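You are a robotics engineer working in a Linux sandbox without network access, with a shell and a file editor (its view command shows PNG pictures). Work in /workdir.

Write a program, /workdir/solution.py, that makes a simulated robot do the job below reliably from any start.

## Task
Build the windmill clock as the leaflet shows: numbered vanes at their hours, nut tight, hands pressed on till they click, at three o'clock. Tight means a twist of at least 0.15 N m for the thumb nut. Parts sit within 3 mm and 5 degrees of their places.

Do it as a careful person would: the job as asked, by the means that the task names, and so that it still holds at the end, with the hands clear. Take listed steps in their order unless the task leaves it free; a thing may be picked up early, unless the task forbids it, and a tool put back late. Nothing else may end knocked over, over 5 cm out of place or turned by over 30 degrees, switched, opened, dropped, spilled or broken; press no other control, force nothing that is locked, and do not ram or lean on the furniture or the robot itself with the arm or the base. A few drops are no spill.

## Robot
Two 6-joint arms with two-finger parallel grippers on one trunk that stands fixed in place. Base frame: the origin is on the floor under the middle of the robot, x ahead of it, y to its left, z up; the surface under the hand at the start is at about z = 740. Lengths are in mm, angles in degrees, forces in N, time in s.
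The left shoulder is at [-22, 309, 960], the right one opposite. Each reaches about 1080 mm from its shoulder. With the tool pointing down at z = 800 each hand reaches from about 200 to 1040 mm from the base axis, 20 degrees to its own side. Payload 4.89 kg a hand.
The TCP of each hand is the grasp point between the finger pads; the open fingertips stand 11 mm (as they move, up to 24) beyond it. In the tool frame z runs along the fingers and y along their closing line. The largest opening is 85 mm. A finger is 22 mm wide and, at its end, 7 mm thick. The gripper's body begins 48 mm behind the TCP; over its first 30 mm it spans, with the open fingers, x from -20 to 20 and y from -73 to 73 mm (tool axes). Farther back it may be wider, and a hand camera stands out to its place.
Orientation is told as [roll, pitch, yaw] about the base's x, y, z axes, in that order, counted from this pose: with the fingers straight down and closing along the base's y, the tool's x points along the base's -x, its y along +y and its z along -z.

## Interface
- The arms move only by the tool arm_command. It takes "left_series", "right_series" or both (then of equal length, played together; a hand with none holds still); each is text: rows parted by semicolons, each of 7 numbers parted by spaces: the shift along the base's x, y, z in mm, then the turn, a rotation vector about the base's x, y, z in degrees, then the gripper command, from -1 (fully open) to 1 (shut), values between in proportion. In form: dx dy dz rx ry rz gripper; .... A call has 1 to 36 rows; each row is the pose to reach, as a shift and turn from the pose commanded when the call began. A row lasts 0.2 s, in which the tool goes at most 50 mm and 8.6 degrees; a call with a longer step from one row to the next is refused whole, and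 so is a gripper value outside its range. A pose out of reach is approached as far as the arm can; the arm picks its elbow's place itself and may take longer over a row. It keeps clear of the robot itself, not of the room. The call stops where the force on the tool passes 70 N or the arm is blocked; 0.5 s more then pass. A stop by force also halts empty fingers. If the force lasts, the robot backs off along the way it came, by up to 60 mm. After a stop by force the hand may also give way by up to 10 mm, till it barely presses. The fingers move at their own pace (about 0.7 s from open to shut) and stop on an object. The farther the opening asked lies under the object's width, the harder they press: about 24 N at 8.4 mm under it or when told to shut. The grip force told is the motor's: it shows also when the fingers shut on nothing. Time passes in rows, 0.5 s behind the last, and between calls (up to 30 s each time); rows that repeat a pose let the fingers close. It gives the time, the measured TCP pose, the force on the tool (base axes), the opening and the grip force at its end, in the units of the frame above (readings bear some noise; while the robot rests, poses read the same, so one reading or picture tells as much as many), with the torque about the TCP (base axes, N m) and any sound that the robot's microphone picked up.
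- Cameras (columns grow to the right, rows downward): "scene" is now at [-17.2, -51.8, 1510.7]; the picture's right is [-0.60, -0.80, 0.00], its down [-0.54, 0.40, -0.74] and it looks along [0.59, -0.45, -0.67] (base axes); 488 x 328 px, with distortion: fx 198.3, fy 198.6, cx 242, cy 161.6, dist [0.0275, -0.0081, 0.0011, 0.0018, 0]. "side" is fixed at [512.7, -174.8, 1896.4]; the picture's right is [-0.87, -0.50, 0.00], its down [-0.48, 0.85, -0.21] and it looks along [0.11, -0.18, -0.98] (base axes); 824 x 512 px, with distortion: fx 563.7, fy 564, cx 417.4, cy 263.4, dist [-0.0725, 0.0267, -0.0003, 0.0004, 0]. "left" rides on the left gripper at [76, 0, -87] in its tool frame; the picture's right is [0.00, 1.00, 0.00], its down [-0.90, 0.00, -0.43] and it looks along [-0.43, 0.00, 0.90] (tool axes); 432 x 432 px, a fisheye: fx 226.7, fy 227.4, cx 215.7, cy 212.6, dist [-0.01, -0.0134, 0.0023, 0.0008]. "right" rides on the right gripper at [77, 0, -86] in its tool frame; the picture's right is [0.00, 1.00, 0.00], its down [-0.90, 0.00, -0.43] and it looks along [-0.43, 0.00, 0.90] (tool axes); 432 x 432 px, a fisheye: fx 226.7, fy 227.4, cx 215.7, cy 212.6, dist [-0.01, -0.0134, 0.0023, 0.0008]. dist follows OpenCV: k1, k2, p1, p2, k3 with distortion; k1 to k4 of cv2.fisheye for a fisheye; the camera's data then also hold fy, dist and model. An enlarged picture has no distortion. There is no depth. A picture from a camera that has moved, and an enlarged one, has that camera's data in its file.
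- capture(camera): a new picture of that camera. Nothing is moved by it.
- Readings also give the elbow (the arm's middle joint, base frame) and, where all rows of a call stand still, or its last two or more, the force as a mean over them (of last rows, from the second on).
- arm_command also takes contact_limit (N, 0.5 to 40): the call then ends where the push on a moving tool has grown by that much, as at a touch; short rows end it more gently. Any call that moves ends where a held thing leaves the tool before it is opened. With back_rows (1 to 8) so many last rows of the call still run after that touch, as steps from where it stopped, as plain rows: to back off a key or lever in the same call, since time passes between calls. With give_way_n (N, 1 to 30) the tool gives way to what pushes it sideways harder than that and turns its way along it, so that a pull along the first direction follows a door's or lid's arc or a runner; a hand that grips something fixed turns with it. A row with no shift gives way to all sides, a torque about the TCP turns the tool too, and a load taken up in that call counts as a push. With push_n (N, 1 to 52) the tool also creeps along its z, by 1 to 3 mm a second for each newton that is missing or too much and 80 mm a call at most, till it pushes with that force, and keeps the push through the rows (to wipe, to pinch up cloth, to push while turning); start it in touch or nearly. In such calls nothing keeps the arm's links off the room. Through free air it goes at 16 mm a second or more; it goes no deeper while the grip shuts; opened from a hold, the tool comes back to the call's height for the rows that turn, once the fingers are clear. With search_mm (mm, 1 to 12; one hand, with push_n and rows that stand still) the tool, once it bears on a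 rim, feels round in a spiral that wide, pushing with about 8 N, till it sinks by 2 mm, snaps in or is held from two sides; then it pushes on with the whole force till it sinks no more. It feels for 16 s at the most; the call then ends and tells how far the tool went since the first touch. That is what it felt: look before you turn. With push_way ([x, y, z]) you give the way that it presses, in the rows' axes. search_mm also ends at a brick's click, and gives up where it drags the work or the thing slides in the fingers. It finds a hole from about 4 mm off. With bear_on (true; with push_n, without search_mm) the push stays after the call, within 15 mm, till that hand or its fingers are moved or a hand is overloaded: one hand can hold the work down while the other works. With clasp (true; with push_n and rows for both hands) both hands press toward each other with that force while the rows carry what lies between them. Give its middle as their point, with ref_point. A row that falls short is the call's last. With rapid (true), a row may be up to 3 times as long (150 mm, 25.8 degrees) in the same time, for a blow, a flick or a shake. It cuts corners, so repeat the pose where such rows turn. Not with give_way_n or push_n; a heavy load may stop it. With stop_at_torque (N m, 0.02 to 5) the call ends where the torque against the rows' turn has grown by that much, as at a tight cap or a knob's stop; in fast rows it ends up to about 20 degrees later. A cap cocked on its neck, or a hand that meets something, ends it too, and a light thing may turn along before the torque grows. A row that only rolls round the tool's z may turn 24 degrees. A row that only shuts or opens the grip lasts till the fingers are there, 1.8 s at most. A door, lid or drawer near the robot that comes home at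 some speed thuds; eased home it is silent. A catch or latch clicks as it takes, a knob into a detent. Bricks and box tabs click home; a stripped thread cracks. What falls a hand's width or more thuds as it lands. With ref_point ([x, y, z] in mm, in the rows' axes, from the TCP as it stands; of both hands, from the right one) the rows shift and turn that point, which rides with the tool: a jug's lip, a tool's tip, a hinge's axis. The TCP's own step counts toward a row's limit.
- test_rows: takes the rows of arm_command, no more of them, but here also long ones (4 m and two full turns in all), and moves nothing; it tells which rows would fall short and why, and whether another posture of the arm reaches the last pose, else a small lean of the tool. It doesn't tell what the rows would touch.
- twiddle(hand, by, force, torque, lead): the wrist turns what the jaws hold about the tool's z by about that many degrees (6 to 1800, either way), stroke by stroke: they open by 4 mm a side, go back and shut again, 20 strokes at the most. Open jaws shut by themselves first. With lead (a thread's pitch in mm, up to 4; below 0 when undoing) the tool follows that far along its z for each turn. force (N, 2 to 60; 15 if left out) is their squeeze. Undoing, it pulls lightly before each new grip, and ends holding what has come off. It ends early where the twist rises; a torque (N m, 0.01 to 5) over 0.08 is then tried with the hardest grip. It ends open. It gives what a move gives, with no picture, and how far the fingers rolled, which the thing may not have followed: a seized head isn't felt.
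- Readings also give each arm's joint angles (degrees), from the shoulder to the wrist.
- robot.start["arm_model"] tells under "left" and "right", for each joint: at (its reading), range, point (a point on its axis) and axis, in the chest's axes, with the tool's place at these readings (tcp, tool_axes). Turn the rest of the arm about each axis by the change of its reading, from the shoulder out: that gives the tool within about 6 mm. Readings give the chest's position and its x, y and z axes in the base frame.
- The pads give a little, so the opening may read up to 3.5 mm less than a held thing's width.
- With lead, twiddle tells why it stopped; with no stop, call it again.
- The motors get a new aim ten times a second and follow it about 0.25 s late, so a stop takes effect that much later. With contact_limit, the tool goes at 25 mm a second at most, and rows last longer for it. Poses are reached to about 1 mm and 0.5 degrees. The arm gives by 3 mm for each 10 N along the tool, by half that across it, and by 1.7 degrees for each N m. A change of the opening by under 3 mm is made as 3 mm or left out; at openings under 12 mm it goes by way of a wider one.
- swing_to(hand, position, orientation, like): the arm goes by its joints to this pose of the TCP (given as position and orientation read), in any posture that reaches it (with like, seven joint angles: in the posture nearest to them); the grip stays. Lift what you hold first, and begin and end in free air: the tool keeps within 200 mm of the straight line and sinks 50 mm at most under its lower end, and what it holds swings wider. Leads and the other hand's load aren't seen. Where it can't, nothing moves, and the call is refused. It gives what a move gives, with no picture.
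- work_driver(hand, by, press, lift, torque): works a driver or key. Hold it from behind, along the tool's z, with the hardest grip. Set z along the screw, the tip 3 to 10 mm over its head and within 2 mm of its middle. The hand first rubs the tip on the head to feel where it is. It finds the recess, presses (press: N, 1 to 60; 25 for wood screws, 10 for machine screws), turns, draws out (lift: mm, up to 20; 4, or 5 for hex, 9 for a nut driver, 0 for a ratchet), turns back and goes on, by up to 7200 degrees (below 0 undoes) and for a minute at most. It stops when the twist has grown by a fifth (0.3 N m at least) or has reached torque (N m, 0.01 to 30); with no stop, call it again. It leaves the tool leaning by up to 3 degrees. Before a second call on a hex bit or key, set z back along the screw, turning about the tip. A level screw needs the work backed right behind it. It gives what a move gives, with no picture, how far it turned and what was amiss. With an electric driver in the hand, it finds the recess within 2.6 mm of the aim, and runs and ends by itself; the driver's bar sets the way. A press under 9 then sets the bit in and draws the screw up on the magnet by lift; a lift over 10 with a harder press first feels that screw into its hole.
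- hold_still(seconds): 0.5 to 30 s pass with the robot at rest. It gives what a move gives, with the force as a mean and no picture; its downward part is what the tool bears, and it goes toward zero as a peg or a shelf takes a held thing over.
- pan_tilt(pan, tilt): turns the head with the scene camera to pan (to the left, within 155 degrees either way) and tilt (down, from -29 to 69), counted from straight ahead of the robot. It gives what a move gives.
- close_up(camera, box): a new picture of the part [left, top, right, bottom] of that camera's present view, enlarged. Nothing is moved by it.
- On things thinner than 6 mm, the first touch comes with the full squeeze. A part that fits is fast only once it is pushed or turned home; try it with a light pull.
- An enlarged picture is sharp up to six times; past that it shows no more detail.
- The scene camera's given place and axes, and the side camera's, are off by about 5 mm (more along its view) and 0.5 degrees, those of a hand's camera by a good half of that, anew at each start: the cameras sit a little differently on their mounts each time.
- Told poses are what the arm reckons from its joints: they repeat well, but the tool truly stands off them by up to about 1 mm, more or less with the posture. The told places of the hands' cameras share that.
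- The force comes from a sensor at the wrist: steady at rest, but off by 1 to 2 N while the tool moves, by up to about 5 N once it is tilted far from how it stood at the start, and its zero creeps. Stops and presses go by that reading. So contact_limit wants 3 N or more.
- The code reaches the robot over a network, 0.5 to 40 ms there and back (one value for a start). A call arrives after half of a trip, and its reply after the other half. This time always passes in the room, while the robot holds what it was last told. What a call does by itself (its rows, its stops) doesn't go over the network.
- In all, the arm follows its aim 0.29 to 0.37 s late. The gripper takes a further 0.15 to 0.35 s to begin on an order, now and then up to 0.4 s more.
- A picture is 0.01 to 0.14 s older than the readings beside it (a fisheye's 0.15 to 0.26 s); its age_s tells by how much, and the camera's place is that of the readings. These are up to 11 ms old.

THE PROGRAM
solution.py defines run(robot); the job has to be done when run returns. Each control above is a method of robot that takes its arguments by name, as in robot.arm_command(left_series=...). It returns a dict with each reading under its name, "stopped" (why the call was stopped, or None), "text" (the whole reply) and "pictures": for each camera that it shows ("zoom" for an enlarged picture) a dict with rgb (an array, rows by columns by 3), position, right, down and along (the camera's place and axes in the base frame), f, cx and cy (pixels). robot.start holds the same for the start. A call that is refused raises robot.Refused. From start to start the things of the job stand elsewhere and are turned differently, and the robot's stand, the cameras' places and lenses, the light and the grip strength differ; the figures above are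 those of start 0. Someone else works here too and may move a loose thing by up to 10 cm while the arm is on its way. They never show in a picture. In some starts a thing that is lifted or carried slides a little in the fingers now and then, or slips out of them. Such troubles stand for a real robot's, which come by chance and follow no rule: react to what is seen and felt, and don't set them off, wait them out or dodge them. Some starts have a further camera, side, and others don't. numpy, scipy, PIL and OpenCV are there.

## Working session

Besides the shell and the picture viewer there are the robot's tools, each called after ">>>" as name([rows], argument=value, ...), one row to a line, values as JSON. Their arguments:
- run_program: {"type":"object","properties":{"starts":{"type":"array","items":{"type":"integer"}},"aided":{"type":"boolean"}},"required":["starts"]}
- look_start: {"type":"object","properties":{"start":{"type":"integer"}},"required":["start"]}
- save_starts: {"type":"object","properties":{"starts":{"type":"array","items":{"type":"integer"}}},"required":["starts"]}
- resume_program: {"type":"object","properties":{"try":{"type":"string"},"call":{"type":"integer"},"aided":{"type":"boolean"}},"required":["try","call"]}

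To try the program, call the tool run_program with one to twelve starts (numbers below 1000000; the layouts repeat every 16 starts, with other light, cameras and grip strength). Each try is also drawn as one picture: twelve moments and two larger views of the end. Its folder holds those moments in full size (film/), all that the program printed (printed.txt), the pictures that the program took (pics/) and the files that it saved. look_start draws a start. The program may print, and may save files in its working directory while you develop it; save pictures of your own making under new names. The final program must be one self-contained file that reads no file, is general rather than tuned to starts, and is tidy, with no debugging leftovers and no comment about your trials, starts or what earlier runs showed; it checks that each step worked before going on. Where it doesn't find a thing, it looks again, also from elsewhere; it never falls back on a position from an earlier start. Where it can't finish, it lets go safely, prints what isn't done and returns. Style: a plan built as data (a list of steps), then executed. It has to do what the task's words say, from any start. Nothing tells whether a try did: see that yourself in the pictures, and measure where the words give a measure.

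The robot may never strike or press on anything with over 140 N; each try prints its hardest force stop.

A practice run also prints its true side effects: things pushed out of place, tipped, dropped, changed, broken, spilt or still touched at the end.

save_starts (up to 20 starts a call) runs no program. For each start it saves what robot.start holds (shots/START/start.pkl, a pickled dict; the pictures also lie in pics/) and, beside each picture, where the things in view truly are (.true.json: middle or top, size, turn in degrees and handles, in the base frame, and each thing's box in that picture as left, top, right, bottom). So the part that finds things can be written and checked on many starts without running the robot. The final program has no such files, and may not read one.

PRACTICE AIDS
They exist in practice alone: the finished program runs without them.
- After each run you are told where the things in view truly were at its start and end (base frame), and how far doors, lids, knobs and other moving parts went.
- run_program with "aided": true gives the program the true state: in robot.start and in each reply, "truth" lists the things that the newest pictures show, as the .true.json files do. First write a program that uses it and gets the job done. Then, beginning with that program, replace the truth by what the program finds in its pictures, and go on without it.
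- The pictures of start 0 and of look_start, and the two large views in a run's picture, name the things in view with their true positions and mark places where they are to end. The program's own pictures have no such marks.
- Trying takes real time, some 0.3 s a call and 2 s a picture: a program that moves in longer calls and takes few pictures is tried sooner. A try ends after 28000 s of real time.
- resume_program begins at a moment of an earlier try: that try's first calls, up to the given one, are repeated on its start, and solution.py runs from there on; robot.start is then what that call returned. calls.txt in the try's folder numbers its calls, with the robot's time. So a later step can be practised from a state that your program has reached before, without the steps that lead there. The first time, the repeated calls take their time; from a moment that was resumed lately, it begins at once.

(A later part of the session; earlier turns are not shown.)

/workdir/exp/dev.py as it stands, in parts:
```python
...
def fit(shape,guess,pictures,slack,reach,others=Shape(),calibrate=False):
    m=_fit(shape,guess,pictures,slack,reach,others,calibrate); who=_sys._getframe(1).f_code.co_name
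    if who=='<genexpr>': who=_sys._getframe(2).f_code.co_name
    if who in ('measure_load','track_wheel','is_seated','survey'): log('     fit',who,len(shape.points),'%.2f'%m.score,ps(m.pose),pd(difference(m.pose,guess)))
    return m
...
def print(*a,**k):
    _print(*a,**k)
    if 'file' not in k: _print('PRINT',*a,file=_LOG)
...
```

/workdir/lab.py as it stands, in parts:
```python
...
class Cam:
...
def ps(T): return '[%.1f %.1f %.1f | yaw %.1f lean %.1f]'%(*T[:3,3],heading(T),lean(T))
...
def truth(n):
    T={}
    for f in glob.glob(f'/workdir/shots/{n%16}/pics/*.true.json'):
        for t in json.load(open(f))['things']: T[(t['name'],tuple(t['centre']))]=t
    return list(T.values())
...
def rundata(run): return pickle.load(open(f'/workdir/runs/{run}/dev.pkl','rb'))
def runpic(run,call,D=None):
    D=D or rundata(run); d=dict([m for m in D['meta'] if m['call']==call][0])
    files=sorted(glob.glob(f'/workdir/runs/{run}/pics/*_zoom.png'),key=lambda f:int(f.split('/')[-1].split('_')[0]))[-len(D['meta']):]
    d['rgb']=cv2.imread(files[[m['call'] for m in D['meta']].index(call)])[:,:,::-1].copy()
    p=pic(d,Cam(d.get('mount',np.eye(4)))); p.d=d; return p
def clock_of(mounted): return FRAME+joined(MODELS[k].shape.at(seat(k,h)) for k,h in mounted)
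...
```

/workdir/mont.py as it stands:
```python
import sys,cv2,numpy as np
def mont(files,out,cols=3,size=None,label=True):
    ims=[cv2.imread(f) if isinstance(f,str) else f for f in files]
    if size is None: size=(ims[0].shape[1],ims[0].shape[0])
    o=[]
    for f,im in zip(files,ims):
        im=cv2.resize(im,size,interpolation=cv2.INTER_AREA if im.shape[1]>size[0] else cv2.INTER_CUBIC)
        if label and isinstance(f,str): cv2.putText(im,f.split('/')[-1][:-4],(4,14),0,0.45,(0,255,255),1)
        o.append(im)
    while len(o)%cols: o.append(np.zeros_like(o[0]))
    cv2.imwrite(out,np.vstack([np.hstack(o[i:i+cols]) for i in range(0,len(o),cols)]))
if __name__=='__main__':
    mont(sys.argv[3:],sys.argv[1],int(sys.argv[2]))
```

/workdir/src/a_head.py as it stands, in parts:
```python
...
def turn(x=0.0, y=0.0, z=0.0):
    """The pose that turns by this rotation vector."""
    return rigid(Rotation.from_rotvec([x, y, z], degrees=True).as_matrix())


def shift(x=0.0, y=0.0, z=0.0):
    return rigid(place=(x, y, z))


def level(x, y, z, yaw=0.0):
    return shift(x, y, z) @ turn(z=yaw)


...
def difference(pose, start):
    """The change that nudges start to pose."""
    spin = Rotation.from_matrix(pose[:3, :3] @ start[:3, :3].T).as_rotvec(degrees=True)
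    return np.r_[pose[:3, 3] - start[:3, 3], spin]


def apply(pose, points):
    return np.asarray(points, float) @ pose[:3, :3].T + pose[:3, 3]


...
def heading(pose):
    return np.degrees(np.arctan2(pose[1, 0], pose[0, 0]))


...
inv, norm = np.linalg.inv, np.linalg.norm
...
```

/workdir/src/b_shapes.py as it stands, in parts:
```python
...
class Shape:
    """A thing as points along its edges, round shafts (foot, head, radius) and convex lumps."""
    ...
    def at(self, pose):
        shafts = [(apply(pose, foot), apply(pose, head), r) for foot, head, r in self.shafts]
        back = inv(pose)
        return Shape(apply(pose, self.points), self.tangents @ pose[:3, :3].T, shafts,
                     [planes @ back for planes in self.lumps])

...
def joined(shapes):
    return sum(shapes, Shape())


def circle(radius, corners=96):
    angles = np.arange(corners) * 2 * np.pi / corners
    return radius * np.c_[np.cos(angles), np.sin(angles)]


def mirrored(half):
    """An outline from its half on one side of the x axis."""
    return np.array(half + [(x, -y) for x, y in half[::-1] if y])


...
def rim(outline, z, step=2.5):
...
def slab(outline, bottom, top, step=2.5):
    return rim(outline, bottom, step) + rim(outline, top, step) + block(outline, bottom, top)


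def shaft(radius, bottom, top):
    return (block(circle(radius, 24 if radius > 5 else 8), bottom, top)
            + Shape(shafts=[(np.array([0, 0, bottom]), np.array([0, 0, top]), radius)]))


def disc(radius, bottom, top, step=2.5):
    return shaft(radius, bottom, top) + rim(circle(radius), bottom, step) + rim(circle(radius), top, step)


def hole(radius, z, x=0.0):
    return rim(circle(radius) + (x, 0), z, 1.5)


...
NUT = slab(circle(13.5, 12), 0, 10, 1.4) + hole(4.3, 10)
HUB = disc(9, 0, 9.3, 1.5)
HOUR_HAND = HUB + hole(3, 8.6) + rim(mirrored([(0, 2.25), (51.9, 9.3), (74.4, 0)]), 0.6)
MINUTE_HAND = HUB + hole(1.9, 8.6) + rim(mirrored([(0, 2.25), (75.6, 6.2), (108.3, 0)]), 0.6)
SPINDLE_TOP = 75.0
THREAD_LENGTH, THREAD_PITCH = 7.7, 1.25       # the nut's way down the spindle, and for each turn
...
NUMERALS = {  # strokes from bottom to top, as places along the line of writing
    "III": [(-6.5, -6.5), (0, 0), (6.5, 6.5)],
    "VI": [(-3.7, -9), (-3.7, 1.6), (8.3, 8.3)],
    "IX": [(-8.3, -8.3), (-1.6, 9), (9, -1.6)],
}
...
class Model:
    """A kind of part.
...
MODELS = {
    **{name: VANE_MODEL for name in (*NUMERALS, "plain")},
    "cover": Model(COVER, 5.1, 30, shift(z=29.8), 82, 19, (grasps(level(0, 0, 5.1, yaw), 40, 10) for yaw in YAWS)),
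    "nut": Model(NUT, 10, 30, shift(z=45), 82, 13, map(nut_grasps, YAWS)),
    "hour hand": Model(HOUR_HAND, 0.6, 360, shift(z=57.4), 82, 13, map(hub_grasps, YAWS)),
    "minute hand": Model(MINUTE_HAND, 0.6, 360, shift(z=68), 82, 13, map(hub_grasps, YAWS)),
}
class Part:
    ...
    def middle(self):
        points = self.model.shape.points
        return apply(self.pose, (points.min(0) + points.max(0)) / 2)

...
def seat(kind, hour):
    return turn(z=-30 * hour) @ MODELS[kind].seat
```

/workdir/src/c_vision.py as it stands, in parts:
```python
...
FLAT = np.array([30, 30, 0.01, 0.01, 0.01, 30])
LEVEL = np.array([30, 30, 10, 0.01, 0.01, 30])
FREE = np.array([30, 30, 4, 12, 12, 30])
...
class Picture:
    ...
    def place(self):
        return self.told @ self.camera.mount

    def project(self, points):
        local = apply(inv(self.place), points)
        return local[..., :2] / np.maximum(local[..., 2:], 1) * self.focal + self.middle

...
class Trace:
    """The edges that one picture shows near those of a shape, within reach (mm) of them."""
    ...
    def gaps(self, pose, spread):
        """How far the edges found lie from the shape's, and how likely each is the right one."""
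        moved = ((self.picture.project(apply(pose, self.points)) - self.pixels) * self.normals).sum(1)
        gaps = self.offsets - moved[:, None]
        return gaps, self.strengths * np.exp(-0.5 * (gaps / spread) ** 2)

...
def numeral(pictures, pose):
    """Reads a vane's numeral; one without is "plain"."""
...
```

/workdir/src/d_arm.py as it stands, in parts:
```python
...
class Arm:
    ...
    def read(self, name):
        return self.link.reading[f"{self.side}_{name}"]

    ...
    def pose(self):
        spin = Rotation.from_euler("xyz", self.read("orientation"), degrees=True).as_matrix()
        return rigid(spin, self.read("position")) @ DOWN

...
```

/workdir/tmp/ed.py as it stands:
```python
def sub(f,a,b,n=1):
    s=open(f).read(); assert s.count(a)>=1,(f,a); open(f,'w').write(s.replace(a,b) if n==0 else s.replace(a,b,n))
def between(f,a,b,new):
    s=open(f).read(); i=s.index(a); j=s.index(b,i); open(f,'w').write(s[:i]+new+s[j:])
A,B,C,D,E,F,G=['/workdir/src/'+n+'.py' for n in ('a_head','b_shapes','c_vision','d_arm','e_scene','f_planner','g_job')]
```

View /workdir/tmp/a.png

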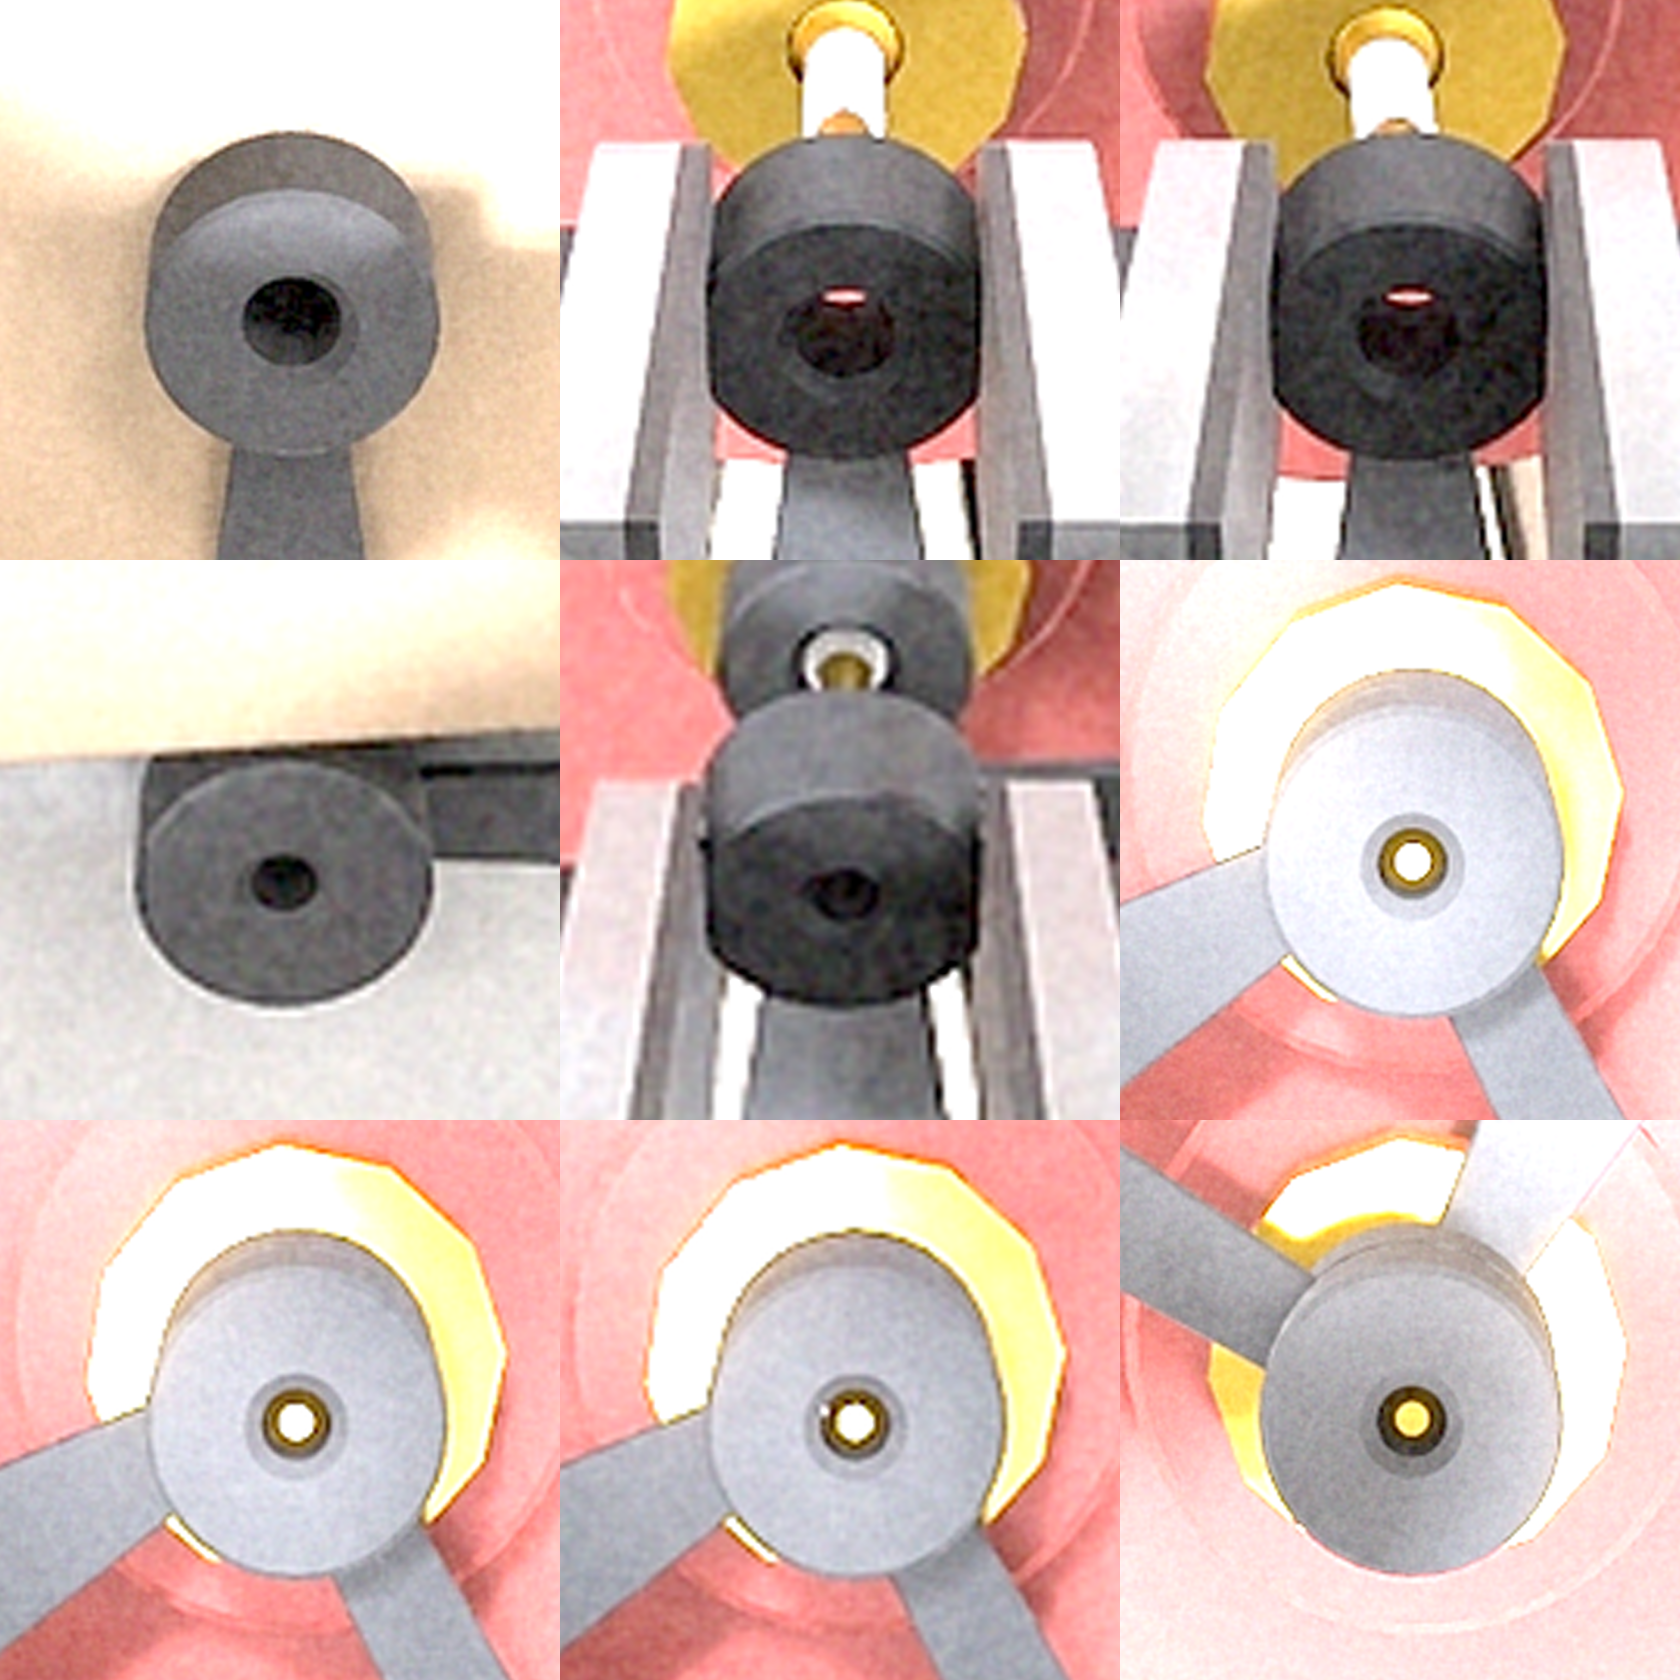

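```bash
cd /workdir && cat > tmp/h3.py <<'E'
from lab import *
from scipy.optimize import minimize
R='028_start2'; D=rundata(R)
P={c:runpic(R,c,D) for c in (381,387,390,394,398,408,411,417,442,443,455,460,428,446,459)}
for c,p in P.items(): print(c,p.d['tag'],p.d['box'])
def hand(R,H,r,zh,zb,w0,x1,w1,x2):
    return shaft(R,0,zh)+rim(circle(R),0,1.5)+rim(circle(R),H,1.5)+hole(r,zh)+rim(mirrored([(0,w0),(x1,w1),(x2,0)]),zb)
def resid(shape,pose,p,others=Shape()):
    t=Trace(p,shape,pose,1.5,others); g,l=t.gaps(pose,1.5); k=l.argmax(1); i=np.arange(len(k))
    sc=p.focal/norm(pose[:3,3]-p.place[:3,3])
    return t,g[i,k]/sc,l[i,k]
flat=lambda T,z:level(*T[:2,3],z,heading(T))
hh=[(381,flat([l for l in P[381].d['loose'] if l[0]=='hour hand'][0][1],749.1)),(387,P[387].d['tool']@P[387].d['load'][1])]
hold=P[387].d['load'][1]
hh+=[(c,P[c].d['tool']@hold) for c in (390,394,398)]
hh+=[(c,P[c].d['wheel']@seat('hour hand',3)) for c in (442,455,460)]
mh=[(c,flat([l for l in P[411].d['loose'] if l[0]=='minute hand'][0][1],740.1)) for c in (408,411)]+[(443,P[443].d['wheel']@seat('minute hand',12))]
for name,items,x0 in (('hour',hh,[9,9.3,3,8.3,0.6,2.25,51.9,9.3,74.4]),('minute',mh,[9,9.3,1.9,8.3,0.6,2.25,75.6,6.2,108.3])):
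    def total(x,show=False):
        s=hand(*x); out=[]
        for c,T in items:
            oth=MINUTE_HAND.at(P[c].d['wheel']@seat('minute hand',12)) if name=='hour' and c>420 else Shape()
            m=fit(s,T,[P[c]],FLAT,2,oth); out.append(m.score)
            if show:
                f=fit(s,m.pose,[P[c]],FREE,3,oth); print(c,'%.2f'%m.score,ps(m.pose),'free %.2f'%f.score,np.round(difference(f.pose,m.pose),1))
        return np.mean(out)
    x=np.array(x0,float); best=total(x,True)
    for step in (0.6,0.4,0.3,0.2,0.15,0.1):
        for k in range(9):
            for sg in (1,-1):
                while True:
                    y=x.copy(); y[k]+=sg*step*(3 if k in(6,8) else 1 if k in (1,3,4) else .5); v=total(y)
                    if v>best+1e-4: best,x=v,y
                    else: break
    print(name,x.round(2),best); total(x,True)
E
time python3 < tmp/h3.py
```

```text
381 examine<approach [171, 174, 259, 302]
387 measure_load<line_up [134, 129, 298, 332]
390 measure_load<line_up [128, 131, 290, 334]
394 measure_load<line_up [128, 132, 290, 335]
398 measure_load<line_up [128, 132, 290, 335]
408 examine<approach [170, 164, 367, 244]
411 examine<approach [170, 168, 366, 248]
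417 measure_load<line_up [133, 117, 385, 276]
442 confirms<amiss [135, 116, 245, 199]
443 confirms<amiss [184, 117, 280, 250]
455 confirms<amiss [184, 65, 274, 177]
460 confirms<amiss [113, 6, 222, 139]
428 amiss<check_clock [49, 0, 369, 288]
446 amiss<check_clock [61, 0, 382, 289]
459 amiss<check_clock [49, 0, 369, 288]
381 0.83 [805.9 -315.5 749.1 | yaw -0.1 lean 0.0] free 0.85 [-0.2 -0.   0.4 -0.3 -0.3  0. ]
387 0.62 [785.3 34.0 831.3 | yaw -89.7 lean 0.2] free 0.63 [ 0.2 -0.8 -1.1 -0.7 -2.2 -0.2]
390 0.57 [785.2 34.9 832.6 | yaw -90.6 lean 4.4] free 0.61 [-0.1 -1.  -1.4 -0.8  1.7  0.2]
394 0.61 [785.2 35.0 832.5 | yaw -90.6 lean 4.4] free 0.63 [-0.  -0.8 -1.1 -0.7  0.5  0.1]
398 0.59 [785.1 36.5 832.7 | yaw -90.6 lean 4.4] free 0.62 [-0.1 -0.9 -1.3 -0.8  1.9  0.1]
442 0.76 [784.7 37.9 806.5 | yaw -90.4 lean 0.0] free 0.83 [-0.1 -0.1 -0.2 -0.8  7.8 -0. ]
455 0.63 [784.1 38.1 806.5 | yaw -90.3 lean 0.0] free 0.72 [ 0.1  0.2 -1.6 -1.5 -7.6  0. ]
460 0.00 [784.1 38.2 806.5 | yaw -90.5 lean 0.0] free 0.00 [0. 0. 0. 0. 0. 0.]
hour [ 8.7  10.    2.97  9.    1.7   2.1  51.9   9.   74.4 ] 0.6525090463933729
381 0.68 [805.5 -315.5 749.1 | yaw -0.1 lean 0.0] free 0.78 [-1.5  0.   2.9  0.   0.8 -0. ]
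387 0.72 [785.3 34.5 831.3 | yaw -89.7 lean 0.2] free 0.72 [-0.  -0.3 -0.5 -0.   0.2  0. ]
390 0.72 [785.1 35.4 832.6 | yaw -90.5 lean 4.4] free 0.71 [-0.1  0.   0.   0.1  1.3  0.2]
394 0.77 [785.1 35.5 832.5 | yaw -90.5 lean 4.4] free 0.77 [-0.1  0.1  0.1  0.1  0.8  0.1]
398 0.75 [785.0 37.0 832.7 | yaw -90.5 lean 4.4] free 0.73 [-0.1  0.1  0.1  0.   0.8  0.1]
442 0.83 [784.5 38.2 806.5 | yaw -90.3 lean 0.0] free 0.92 [ 0.2 -0.1 -1.3 -1.8 -5.7 -0.1]
455 0.75 [784.1 37.9 806.5 | yaw -90.3 lean 0.0] free 0.78 [ 0.2 -0.3  2.4  5.   2.2 -0.4]
460 0.00 [784.1 38.2 806.5 | yaw -90.5 lean 0.0] free 0.00 [0. 0. 0. 0. 0. 0.]
408 0.68 [844.2 -425.5 740.1 | yaw -5.2 lean 0.0] free 0.73 [ 0.1 -0.6 -0.2 -3.7 -1.1  1.6]
411 0.70 [844.3 -425.6 740.1 | yaw -5.2 lean 0.0] free 0.74 [ 0.1 -0.6 -0.3 -3.9 -1.1  1.5]
443 0.69 [784.5 38.0 817.1 | yaw -1.5 lean 0.0] free 0.67 [-0.7  0.3  2.9  1.1  1.9 -0.2]
minute [  9.     8.8    2.03   8.4    1.75   2.55  77.4    6.2  108.6 ] 0.7593546846505944
408 0.78 [844.2 -425.5 740.1 | yaw -4.4 lean 0.0] free 0.77 [ 0.1  1.1  1.5  0.6  0.2 -0.2]
411 0.78 [844.3 -425.6 740.1 | yaw -4.4 lean 0.0] free 0.79 [ 0.   0.8  1.1  0.1  0.1 -0.1]
443 0.72 [784.6 37.9 817.1 | yaw -1.3 lean 0.0] free 0.76 [-0.8  0.4  2.5  1.9  3.  -0.4]
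real	0m14.818s
user	0m14.351s
sys	0m0.120s
```

```bash
cd /workdir && cat > tmp/h4.py <<'E'
from lab import *
for n in (2,):
    for t in truth(n):
        if t['name'] in ('hour hand','minute hand','thumb nut','hub cover','clock frame'): print(t)
E
python3 < tmp/h4.py
```

```text
{'name': 'hub cover', 'centre': [844.0, -214.0, 757.0], 'size': [112.0, 107.0, 16.0], 'yaw': -179.0, 'tilt': 0, 'foot_top_z': [749.0, 765.0], 'box': [61, 257, 95, 292]}
{'name': 'thumb nut', 'centre': [699.0, -411.0, 754.0], 'size': [27.0, 27.0, 10.0], 'yaw': 28.0, 'tilt': 0, 'foot_top_z': [749.0, 759.0], 'box': [12, 222, 19, 232]}
{'name': 'hour hand', 'centre': [838.0, -315.0, 754.0], 'size': [83.0, 18.0, 10.0], 'yaw': 0.0, 'tilt': 0, 'foot_top_z': [749.0, 759.0], 'box': [44, 257, 57, 279]}
{'name': 'minute hand', 'centre': [894.0, -428.0, 745.0], 'size': [18.0, 117.0, 10.0], 'yaw': -95.0, 'tilt': 0, 'foot_top_z': [740.0, 750.0], 'box': [28, 262, 42, 289]}
{'name': 'clock frame', 'centre': [802.0, 35.0, 787.0], 'size': [236.0, 270.0, 76.0], 'yaw': -90.0, 'tilt': 0, 'foot_top_z': [749.0, 825.0], 'box': [108, 217, 211, 317]}
```

```bash
cd /workdir && python3 - <<'E'
s=open('tmp/h3.py').read()
s=s.replace("+rim(mirrored([(0,w0),(x1,w1),(x2,0)]),zb)","+slab(mirrored([(0,w0),(x1,w1),(x2,0)]),0,zb)")
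s=s.replace("[9,9.3,3,8.3,0.6,2.25,51.9,9.3,74.4]","[9,9.8,3,8.8,1.5,2.25,51.9,9.0,74.2]").replace("[9,9.3,1.9,8.3,0.6,2.25,75.6,6.2,108.3]","[9,9.8,2,8.8,1.5,2.25,75.6,6.0,108.2]")
s=s.replace("m=fit(s,T,[P[c]],FLAT,2,oth)","m=fit(s,T,[P[c]],LEVEL*(1,1,.15,1,1,1),2,oth)").replace("(442,455,460)","(442,455)").replace("for c,p in P.items(): print","for c,p in []: print")
s=s.replace("for k in range(9):","for k in (1,2,3,4,5,6,7):")
s=s.replace("mh=[(c","hm=P[417].d['tool']@P[417].d['load'][1]\nmh=[(417,hm),(460,P[460].d['wheel']@seat('minute hand',12))]+[(c")
open('tmp/h3.py','w').write(s)
E
time python3 < tmp/h3.py
```

```text
381 0.87 [805.6 -315.5 749.3 | yaw -0.1 lean 0.0] free 0.87 [ 0.2 -0.  -0.3 -0.2 -0.3  0. ]
387 0.72 [785.3 33.6 830.3 | yaw -89.7 lean 0.2] free 0.72 [ 0.1 -0.6 -0.8 -0.5 -1.1 -0.1]
390 0.67 [785.2 34.7 831.8 | yaw -90.6 lean 4.4] free 0.70 [-0.1 -0.9 -1.3 -0.7  1.7  0.2]
394 0.72 [785.2 34.7 831.7 | yaw -90.6 lean 4.4] free 0.74 [-0.1 -0.8 -1.1 -0.7  1.   0.1]
398 0.68 [785.1 36.1 831.8 | yaw -90.6 lean 4.4] free 0.73 [-0.1 -0.8 -1.1 -0.9  1.5  0.1]
442 0.84 [784.6 38.0 806.9 | yaw -90.5 lean 0.0] free 0.91 [ 0.3 -0.2 -2.4 -2.3 -5.  -0.1]
455 0.79 [784.1 37.9 805.9 | yaw -90.4 lean 0.0] free 0.81 [ 0.1 -0.3  1.7  2.7  3.1 -0.1]
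hour [ 9.    9.2   3.08  8.55  1.5   2.25 51.9   9.   74.2 ] 0.7656600116044261
381 0.89 [805.7 -315.5 749.5 | yaw -0.1 lean 0.0] free 0.89 [-0.2 -0.   0.5 -0.3  0.3  0. ]
387 0.72 [785.3 33.8 830.9 | yaw -89.7 lean 0.2] free 0.71 [ 0.2 -0.1 -0.1  0.1 -2.1 -0.2]
390 0.69 [785.2 34.6 832.0 | yaw -90.6 lean 4.4] free 0.69 [-0.1 -0.2 -0.3 -0.1  1.9  0.2]
394 0.72 [785.2 34.7 832.0 | yaw -90.6 lean 4.4] free 0.72 [-0.1 -0.2 -0.2 -0.   1.   0.1]
398 0.71 [785.1 36.3 832.2 | yaw -90.6 lean 4.4] free 0.71 [-0.1 -0.3 -0.5 -0.2  1.8  0.2]
442 0.83 [784.6 38.0 806.8 | yaw -90.5 lean 0.0] free 0.92 [ 0.3 -0.2 -2.3 -2.3 -5.  -0.1]
455 0.80 [784.1 37.9 805.9 | yaw -90.4 lean 0.0] free 0.81 [ 0.1 -0.2  1.6  2.5  2.9 -0.1]
417 0.60 [784.8 35.8 830.0 | yaw 0.2 lean 0.3] free 0.60 [ 0.1 -0.1 -0.2  2.9  0.  -0.1]
460 0.87 [779.5 38.1 817.1 | yaw -1.6 lean 0.0] free 0.91 [-0.7 -0.1 -0.  -4.   0.9 -0. ]
408 0.77 [844.2 -425.0 740.2 | yaw -5.1 lean 0.0] free 0.76 [ 0.1 -0.5 -0.4 -2.1 -0.4  0.7]
411 0.75 [844.3 -425.0 740.3 | yaw -5.0 lean 0.0] free 0.76 [ 0.  -0.7 -0.6 -2.5 -0.4  0.7]
443 0.66 [784.0 38.1 818.6 | yaw -1.4 lean 0.0] free 0.68 [-0.6  0.1  2.8 -1.2  1.3 -0. ]
minute [  9.     8.9    2.02   8.35   0.4    3.05  75.6    6.2  108.2 ] 0.8099298309755121
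417 0.74 [784.8 36.4 831.5 | yaw 0.1 lean 0.3] free 0.74 [ 0.1  0.6  0.6  2.8 -0.1 -0.1]
460 0.89 [787.0 37.4 817.0 | yaw -1.2 lean 0.0] free 0.89 [-0.1  0.  -0.3  1.5  1.8 -0.3]
408 0.82 [844.4 -424.0 742.3 | yaw -4.9 lean 0.0] free 0.84 [ 0.  -0.4 -0.4 -1.  -0.6  0.5]
411 0.84 [844.4 -424.2 742.2 | yaw -4.9 lean 0.0] free 0.85 [ 0.  -0.4 -0.4 -1.1 -0.5  0.5]
443 0.75 [784.8 37.8 816.6 | yaw -1.4 lean 0.0] free 0.77 [ 0.9 -0.4 -4.1 -0.7 -2.4  0.2]
real	0m13.772s
user	0m13.572s
sys	0m0.108s
```

```bash
cd /workdir && python3 - <<'E'
exec(open('/workdir/tmp/ed.py').read())
between(B,"HUB = disc(9","SPINDLE_TOP",'''HUB = shaft(9, 0, 8.5) + rim(circle(9), 0, 1.5) + rim(circle(9), 9.2, 1.5)
HOUR_HAND = HUB + hole(3.05, 8.5) + slab(mirrored([(0, 2.3), (51.9, 9), (74.2, 0)]), 0, 1.3)
MINUTE_HAND = HUB + hole(2, 8.5) + slab(mirrored([(0, 2.6), (75.6, 6.1), (108.2, 0)]), 0, 1.3)
''')
sub(B,'Model(HOUR_HAND, 0.6,','Model(HOUR_HAND, 1.3,'); sub(B,'Model(MINUTE_HAND, 0.6,','Model(MINUTE_HAND, 1.3,')
E
cat > tmp/h5.py <<'E'
from lab import *
R='028_start2'; D=rundata(R)
for m in D['meta']:
    if m['tag'].startswith('confirms'):
        pass
p0=runpic(R,429,D); order=p0.d['mounted'][1:]
for c,(kind,hour) in zip(range(429,444),order):
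    p=runpic(R,c,D); wheel=p.d['wheel']; mounted=p.d['mounted']
    model, place = MODELS[kind], wheel @ seat(kind, hour)
    above = joined(MODELS[other].shape.at(wheel @ seat(other, at)) for other, at in mounted if MODELS[other].seat[2, 3] > model.seat[2, 3])
    fl=fit(model.shape,place,[p],FLAT,3,above); fr=fit(model.shape,place,[p],FREE,3,above)
    print(c,kind,hour,'%.2f'%fl.score,np.round(difference(fl.pose,place),1),'%.2f'%fr.score,np.round(difference(fr.pose,place),1), numeral([p],place) if kind in NUMERALS else '')
# held hands
for c in (387,390,394,398,417):
    p=runpic(R,c,D); kind=p.d['load'][0]; hold=runpic(R,387 if c<400 else 417,D).d['load'][1]; tool=p.d['tool']; shape=MODELS[kind].shape
    m=fit(shape,tool@hold,[p],FLAT,5); print(c,'%.2f'%m.score,np.round(difference(m.pose,tool@hold),1))
    slid = [tool @ shift(x, 0, z) @ turn(y=pitch) @ hold for x in (0, -8, 8) for z in (0, 4) for pitch in (0, -12, 12)]
    for o in sorted([fit(shape,g,[p],FREE,5) for g in slid],key=lambda m:-m.score)[:3]: print('    %.2f'%o.score,np.round(difference(o.pose,m.pose),1))
E
python3 < tmp/h5.py
```

```text
429 III 3 0.68 [ 0.8 -0.1 -0.  -0.  -0.   0.1] 0.84 [ 1.5 -0.6 -1.3 -1.1 -4.5  0.1] III
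430 VI 6 0.96 [ 0.3  0.2 -0.  -0.  -0.   0.1] 0.97 [ 0.1  0.1 -0.6 -1.1  0.4  0.2] VI
431 IX 9 0.77 [ 1.2  0.2 -0.  -0.  -0.   0.2] 0.88 [ 1.8  1.  -2.1  0.9 -3.2  0.2] IX
432 plain 1 0.90 [ 1.4  0.3  0.  -0.  -0.   0.6] 0.91 [ 1.3  0.3 -0.2 -0.3 -0.4  0.6] 
433 plain 2 0.79 [ 1.1  0.2 -0.   0.  -0.   0.3] 0.91 [ 1.4  0.5 -0.   0.8 -3.1  0.4] 
434 plain 4 0.77 [ 0.6 -0.2 -0.  -0.  -0.  -0. ] 0.85 [ 1.  -1.6 -2.5 -3.5 -3.4 -0.1] 
435 plain 5 0.77 [ 0.4  0.2 -0.  -0.  -0.  -0.2] 0.86 [-0.3 -0.9 -2.9 -3.  -0.6 -0.2] 
436 plain 7 0.91 [ 0.8  0.3 -0.  -0.  -0.   0.3] 0.94 [ 0.2  0.6 -1.6  0.   0.4  0.3] 
437 plain 8 0.87 [ 0.6 -0.1 -0.  -0.  -0.   0.4] 0.94 [ 0.3  0.8 -2.5  1.2 -0.5  0.4] 
438 plain 10 0.86 [ 0.2  0.1 -0.  -0.   0.   0.1] 0.88 [ 0.2  0.2 -0.3  0.4  0.6  0.1] 
439 plain 11 0.74 [ 0.6  0.3 -0.  -0.   0.   0.6] 0.84 [ 2.6  0.1 -3.1 -4.2 -3.6  0.6] 
440 cover 12 0.66 [ 0.3  0.5 -0.   0.   0.  -0. ] 0.66 [0.4 0.6 0.1 0.  0.4 0. ] 
441 nut 12 0.77 [ 0.8  0.3  0.   0.  -0.   4.4] 0.93 [ 1.4 -0.3  0.4 -3.9 -3.5  4.3] 
442 hour hand 3 0.83 [ 0.9  0.5  0.  -0.  -0.   0.1] 0.91 [ 1.2  0.3 -2.3 -2.6 -4.9 -0. ] 
443 minute hand 12 0.78 [ 0.8  0.5  0.  -0.  -0.  -0.8] 0.77 [ 0.1  0.7  2.7 -0.2  1.2 -0.9] 
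387 0.71 [ 0.1 -0.8 -0.   0.  -0.   0.5]
    0.71 [-0.  -0.4 -0.6 -0.1  2.8  0. ]
    0.71 [ 0.2 -0.4 -0.5 -0.1 -2.  -0.2]
    0.70 [ 0.2 -0.6 -0.8 -0.2 -2.1 -0.2]
390 0.68 [ 0.8 -1.5 -0.   0.   0.   0.2]
    0.69 [-0.1 -0.6 -0.9 -0.3  1.7  0.2]
    0.62 [-0.  -0.7 -1.5  2.4  1.   0.3]
    0.59 [-0.   0.3 -0.3  4.3  1.1  0.9]
394 0.70 [ 0.7 -1.7 -0.   0.   0.   0.2]
    0.71 [-0.1 -0.7 -1.  -0.3  0.9  0.1]
    0.71 [-0.1 -0.5 -0.7 -0.2  1.   0.1]
    0.65 [ 0.   0.3 -0.5  5.2  0.1  0.9]
398 0.69 [ 0.6 -1.3 -0.  -0.   0.   0.1]
    0.72 [-0.1 -0.7 -1.  -0.5  2.   0.2]
    0.70 [-0.1 -0.6 -0.8 -0.4  1.3  0.1]
    0.65 [ 0.   0.5 -0.1  5.3 -0.1  0.9]
417 0.63 [ 0.   0.1 -0.   0.   0.   0.3]
    0.65 [ 0.   0.2  0.1  3.6  0.4 -0.3]
    0.65 [ 0.1  0.4  0.4  3.7  0.6 -0.5]
    0.65 [ 0.  -0.3 -0.4  1.3  0.2 -0.1]
```

```bash
cd /workdir && cat > tmp/h6.py <<'E'
from lab import *
import os
for R in ('016_start1','016_start4','016_start5','016_start7','018_start0','018_start2','018_start9'):
    D=rundata(R); cal=[m for m in D['meta'] if m['tag'].startswith('calibrate')]
    for cam in ('right','left'):
        cs=[m['call'] for m in cal if m['cam']==cam][:8]
        if len(cs)<8: continue
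        later=[m for m in D['meta'] if m['cam']==cam and m['call']>cs[-1]]
        if not later: continue
        out=[]
        for off in (-0.5,0,0.5):
            ps_=[runpic(R,c,D) for c in cs]; c0=Cam(later[0]['mount'].copy())
            for p in ps_: p.camera=c0; p.middle=p.middle+off
            clock=clock_of(ps_[0].d['mounted']); w=later[0]['wheel']
            m=fit(clock,w,ps_,LEVEL*(1,1,.2,1,1,1),3,calibrate=True)
            out.append('%.3f %s z%.1f'%(m.score,np.round(difference(c0.mount,np.eye(4)),2),m.pose[2,3]))
        print(R,cam,ps_[0].d['cx'],ps_[0].d['cy']); print('   '+'\n   '.join(out))
E
time python3 < tmp/h6.py
```

```text
Traceback (most recent call last):
  File "<stdin>", line 4, in <module>
  File "/workdir/lab.py", line 28, in rundata
    def rundata(run): return pickle.load(open(f'/workdir/runs/{run}/dev.pkl','rb'))
                                         ~~~~^^^^^^^^^^^^^^^^^^^^^^^^^^^^^^^^^^^^^
FileNotFoundError: [Errno 2] No such file or directory: '/workdir/runs/016_start1/dev.pkl'

real	0m1.070s
user	0m1.118s
sys	0m0.084s
```

```bash
cd /workdir && ls runs/*/dev.pkl; sed -i "s/^for R in (.*/for R in ('017_start9','018_start0','018_start2','018_start6','018_start9'):/" tmp/h6.py; time python3 < tmp/h6.py
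```

```text
runs/017_start9/dev.pkl
runs/018_start0/dev.pkl
runs/018_start2/dev.pkl
runs/018_start6/dev.pkl
runs/018_start9/dev.pkl
runs/019_start9/dev.pkl
runs/020_start2/dev.pkl
runs/021_start2/dev.pkl
runs/022_start2/dev.pkl
runs/023_start2/dev.pkl
runs/024_start2/dev.pkl
runs/025_start2/dev.pkl
runs/026_start2/dev.pkl
runs/027_start2/dev.pkl
runs/028_start2/dev.pkl
017_start9 right 139.4 292.2
   0.641 [ 1.7  -1.02 -2.44  0.11 -0.36  0.19] z749.2
   0.645 [ 1.79 -0.89 -2.52  0.07 -0.32  0.25] z749.2
   0.606 [ 1.87 -0.78 -2.56  0.03 -0.29  0.31] z749.2
017_start9 left 306.1 306.1
   0.585 [-0.56 -2.01  4.42  0.05 -0.41 -0.22] z749.3
   0.581 [-0.5  -1.78  4.24  0.01 -0.38 -0.14] z749.4
   0.546 [-0.44 -1.59  4.07 -0.02 -0.35 -0.05] z749.5
018_start0 right 215.8 215.8
   0.578 [-0.03  4.3   2.24  0.18 -0.14  0.32] z749.8
   0.574 [ 0.13  4.37  2.19  0.12 -0.14  0.4 ] z749.8
   0.537 [ 0.25  4.41  2.15  0.06 -0.12  0.46] z749.7
018_start2 right 234.9 358.7
   0.672 [ 1.56  1.81 -2.05  0.09 -0.13  0.1 ] z749.9
   0.671 [ 1.62  1.82 -2.04  0.03 -0.09  0.16] z749.8
   0.637 [ 1.68  1.84 -2.01 -0.03 -0.05  0.21] z749.7
018_start2 left 236.7 359.5
   0.655 [-0.53  2.65  6.31  0.34  0.24 -0.11] z749.1
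   0.647 [-0.46  2.83  6.23  0.31  0.27 -0.03] z749.1
   0.599 [-0.46  2.93  6.15  0.26  0.31  0.06] z749.1
018_start6 right 129.7 301.8
   0.621 [ 0.46  0.48  4.22  0.42 -0.1  -0.05] z749.7
   0.620 [ 0.53  0.56  4.19  0.37 -0.07  0.02] z749.7
   0.586 [ 0.6   0.64  4.19  0.32 -0.04  0.09] z749.7
018_start6 left 297.7 297.7
   0.624 [ 0.32  1.49 -4.42  0.04  0.05  0.19] z749.4
   0.618 [ 0.44  1.75 -4.55  0.02  0.06  0.29] z749.5
   0.571 [ 0.56  1.96 -4.67 -0.01  0.07  0.38] z749.5
018_start9 right 139.4 292.2
   0.639 [ 1.17 -1.01 -2.81  0.06 -0.17 -0.01] z749.5
   0.643 [ 1.28 -0.87 -2.87  0.03 -0.14  0.05] z749.5
   0.609 [ 1.34 -0.74 -2.94 -0.02 -0.1   0.11] z749.5
018_start9 left 306.1 306.1
   0.593 [-0.9  -2.1   4.88  0.07 -0.24 -0.36] z748.9
   0.587 [-0.83 -1.89  4.7   0.03 -0.21 -0.28] z749.0
   0.551 [-0.78 -1.71  4.54 -0.   -0.18 -0.2 ] z749.1
real	0m17.474s
user	0m17.422s
sys	0m0.126s
```

```bash
cd /workdir && cat > tmp/h7.py <<'E'
from lab import *
for R in ('018_start0','018_start2','018_start6','018_start9'):
    D=rundata(R); cal=[m for m in D['meta'] if m['tag'].startswith('calibrate')]
    for cam in ('right','left'):
        cs=[m['call'] for m in cal if m['cam']==cam][:8]
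        if len(cs)<8: continue
        later=[m for m in D['meta'] if m['cam']==cam and m['call']>cs[-1]]
        if not later: continue
        P=[runpic(R,c,D) for c in cs]; mids=[p.middle.copy() for p in P]; clock=clock_of(P[0].d['mounted']); w=later[0]['wheel']
        c0=Cam(later[0]['mount'].copy())
        for p in P: p.camera=c0
        # per pair: wheel fitted in wide and narrow picture, difference in wide pixels
        out=[]
        for a,b in zip(P[::2],P[1::2]):
            ma,mb=(fit(clock,w,[p],FLAT,2) for p in (a,b)); c=apply(w,(0,0,20))
            d=a.project(apply(ma.pose,(0,0,20)))-a.project(apply(mb.pose,(0,0,20)))
            out.append('%s k%.2f'%(np.round(d/(1-a.focal/b.focal),2),a.focal/b.focal))
        print(R,cam,out)
E
time python3 < tmp/h7.py
```

```text
018_start0 right ['[-0.39 -0.13] k0.18', '[-0.36 -0.37] k0.28', '[-0.15 -0.19] k0.24', '[-0.19 -0.27] k0.23']
018_start2 right ['[-0.35 -0.3 ] k0.38', '[-0.3  -0.22] k0.28', '[-0.06 -0.03] k0.23', '[-0.24  0.04] k0.29']
018_start2 left ['[-0.36 -0.29] k0.34', '[-0.39 -0.37] k0.28', '[-0.41 -0.09] k0.28', '[-0.26 -0.33] k0.26']
018_start6 right ['[-0.21 -0.15] k0.23', '[-0.38 -0.29] k0.27', '[-0.08 -0.17] k0.22', '[-0.34 -0.18] k0.39']
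018_start6 left ['[-0.21 -0.27] k0.23', '[-0.44 -0.22] k0.29', '[-0.43 -0.13] k0.29', '[-0.28 -0.26] k0.27']
018_start9 right ['[-0.2  -0.22] k0.23', '[-0.2  -0.33] k0.27', '[-0.12 -0.17] k0.23', '[0.08 0.06] k0.29']
018_start9 left ['[-0.18 -0.32] k0.23', '[-0.26 -0.1 ] k0.40', '[-0.44 -0.34] k0.29', '[-0.26 -0.32] k0.26']
real	0m4.445s
user	0m4.593s
sys	0m0.044s
```

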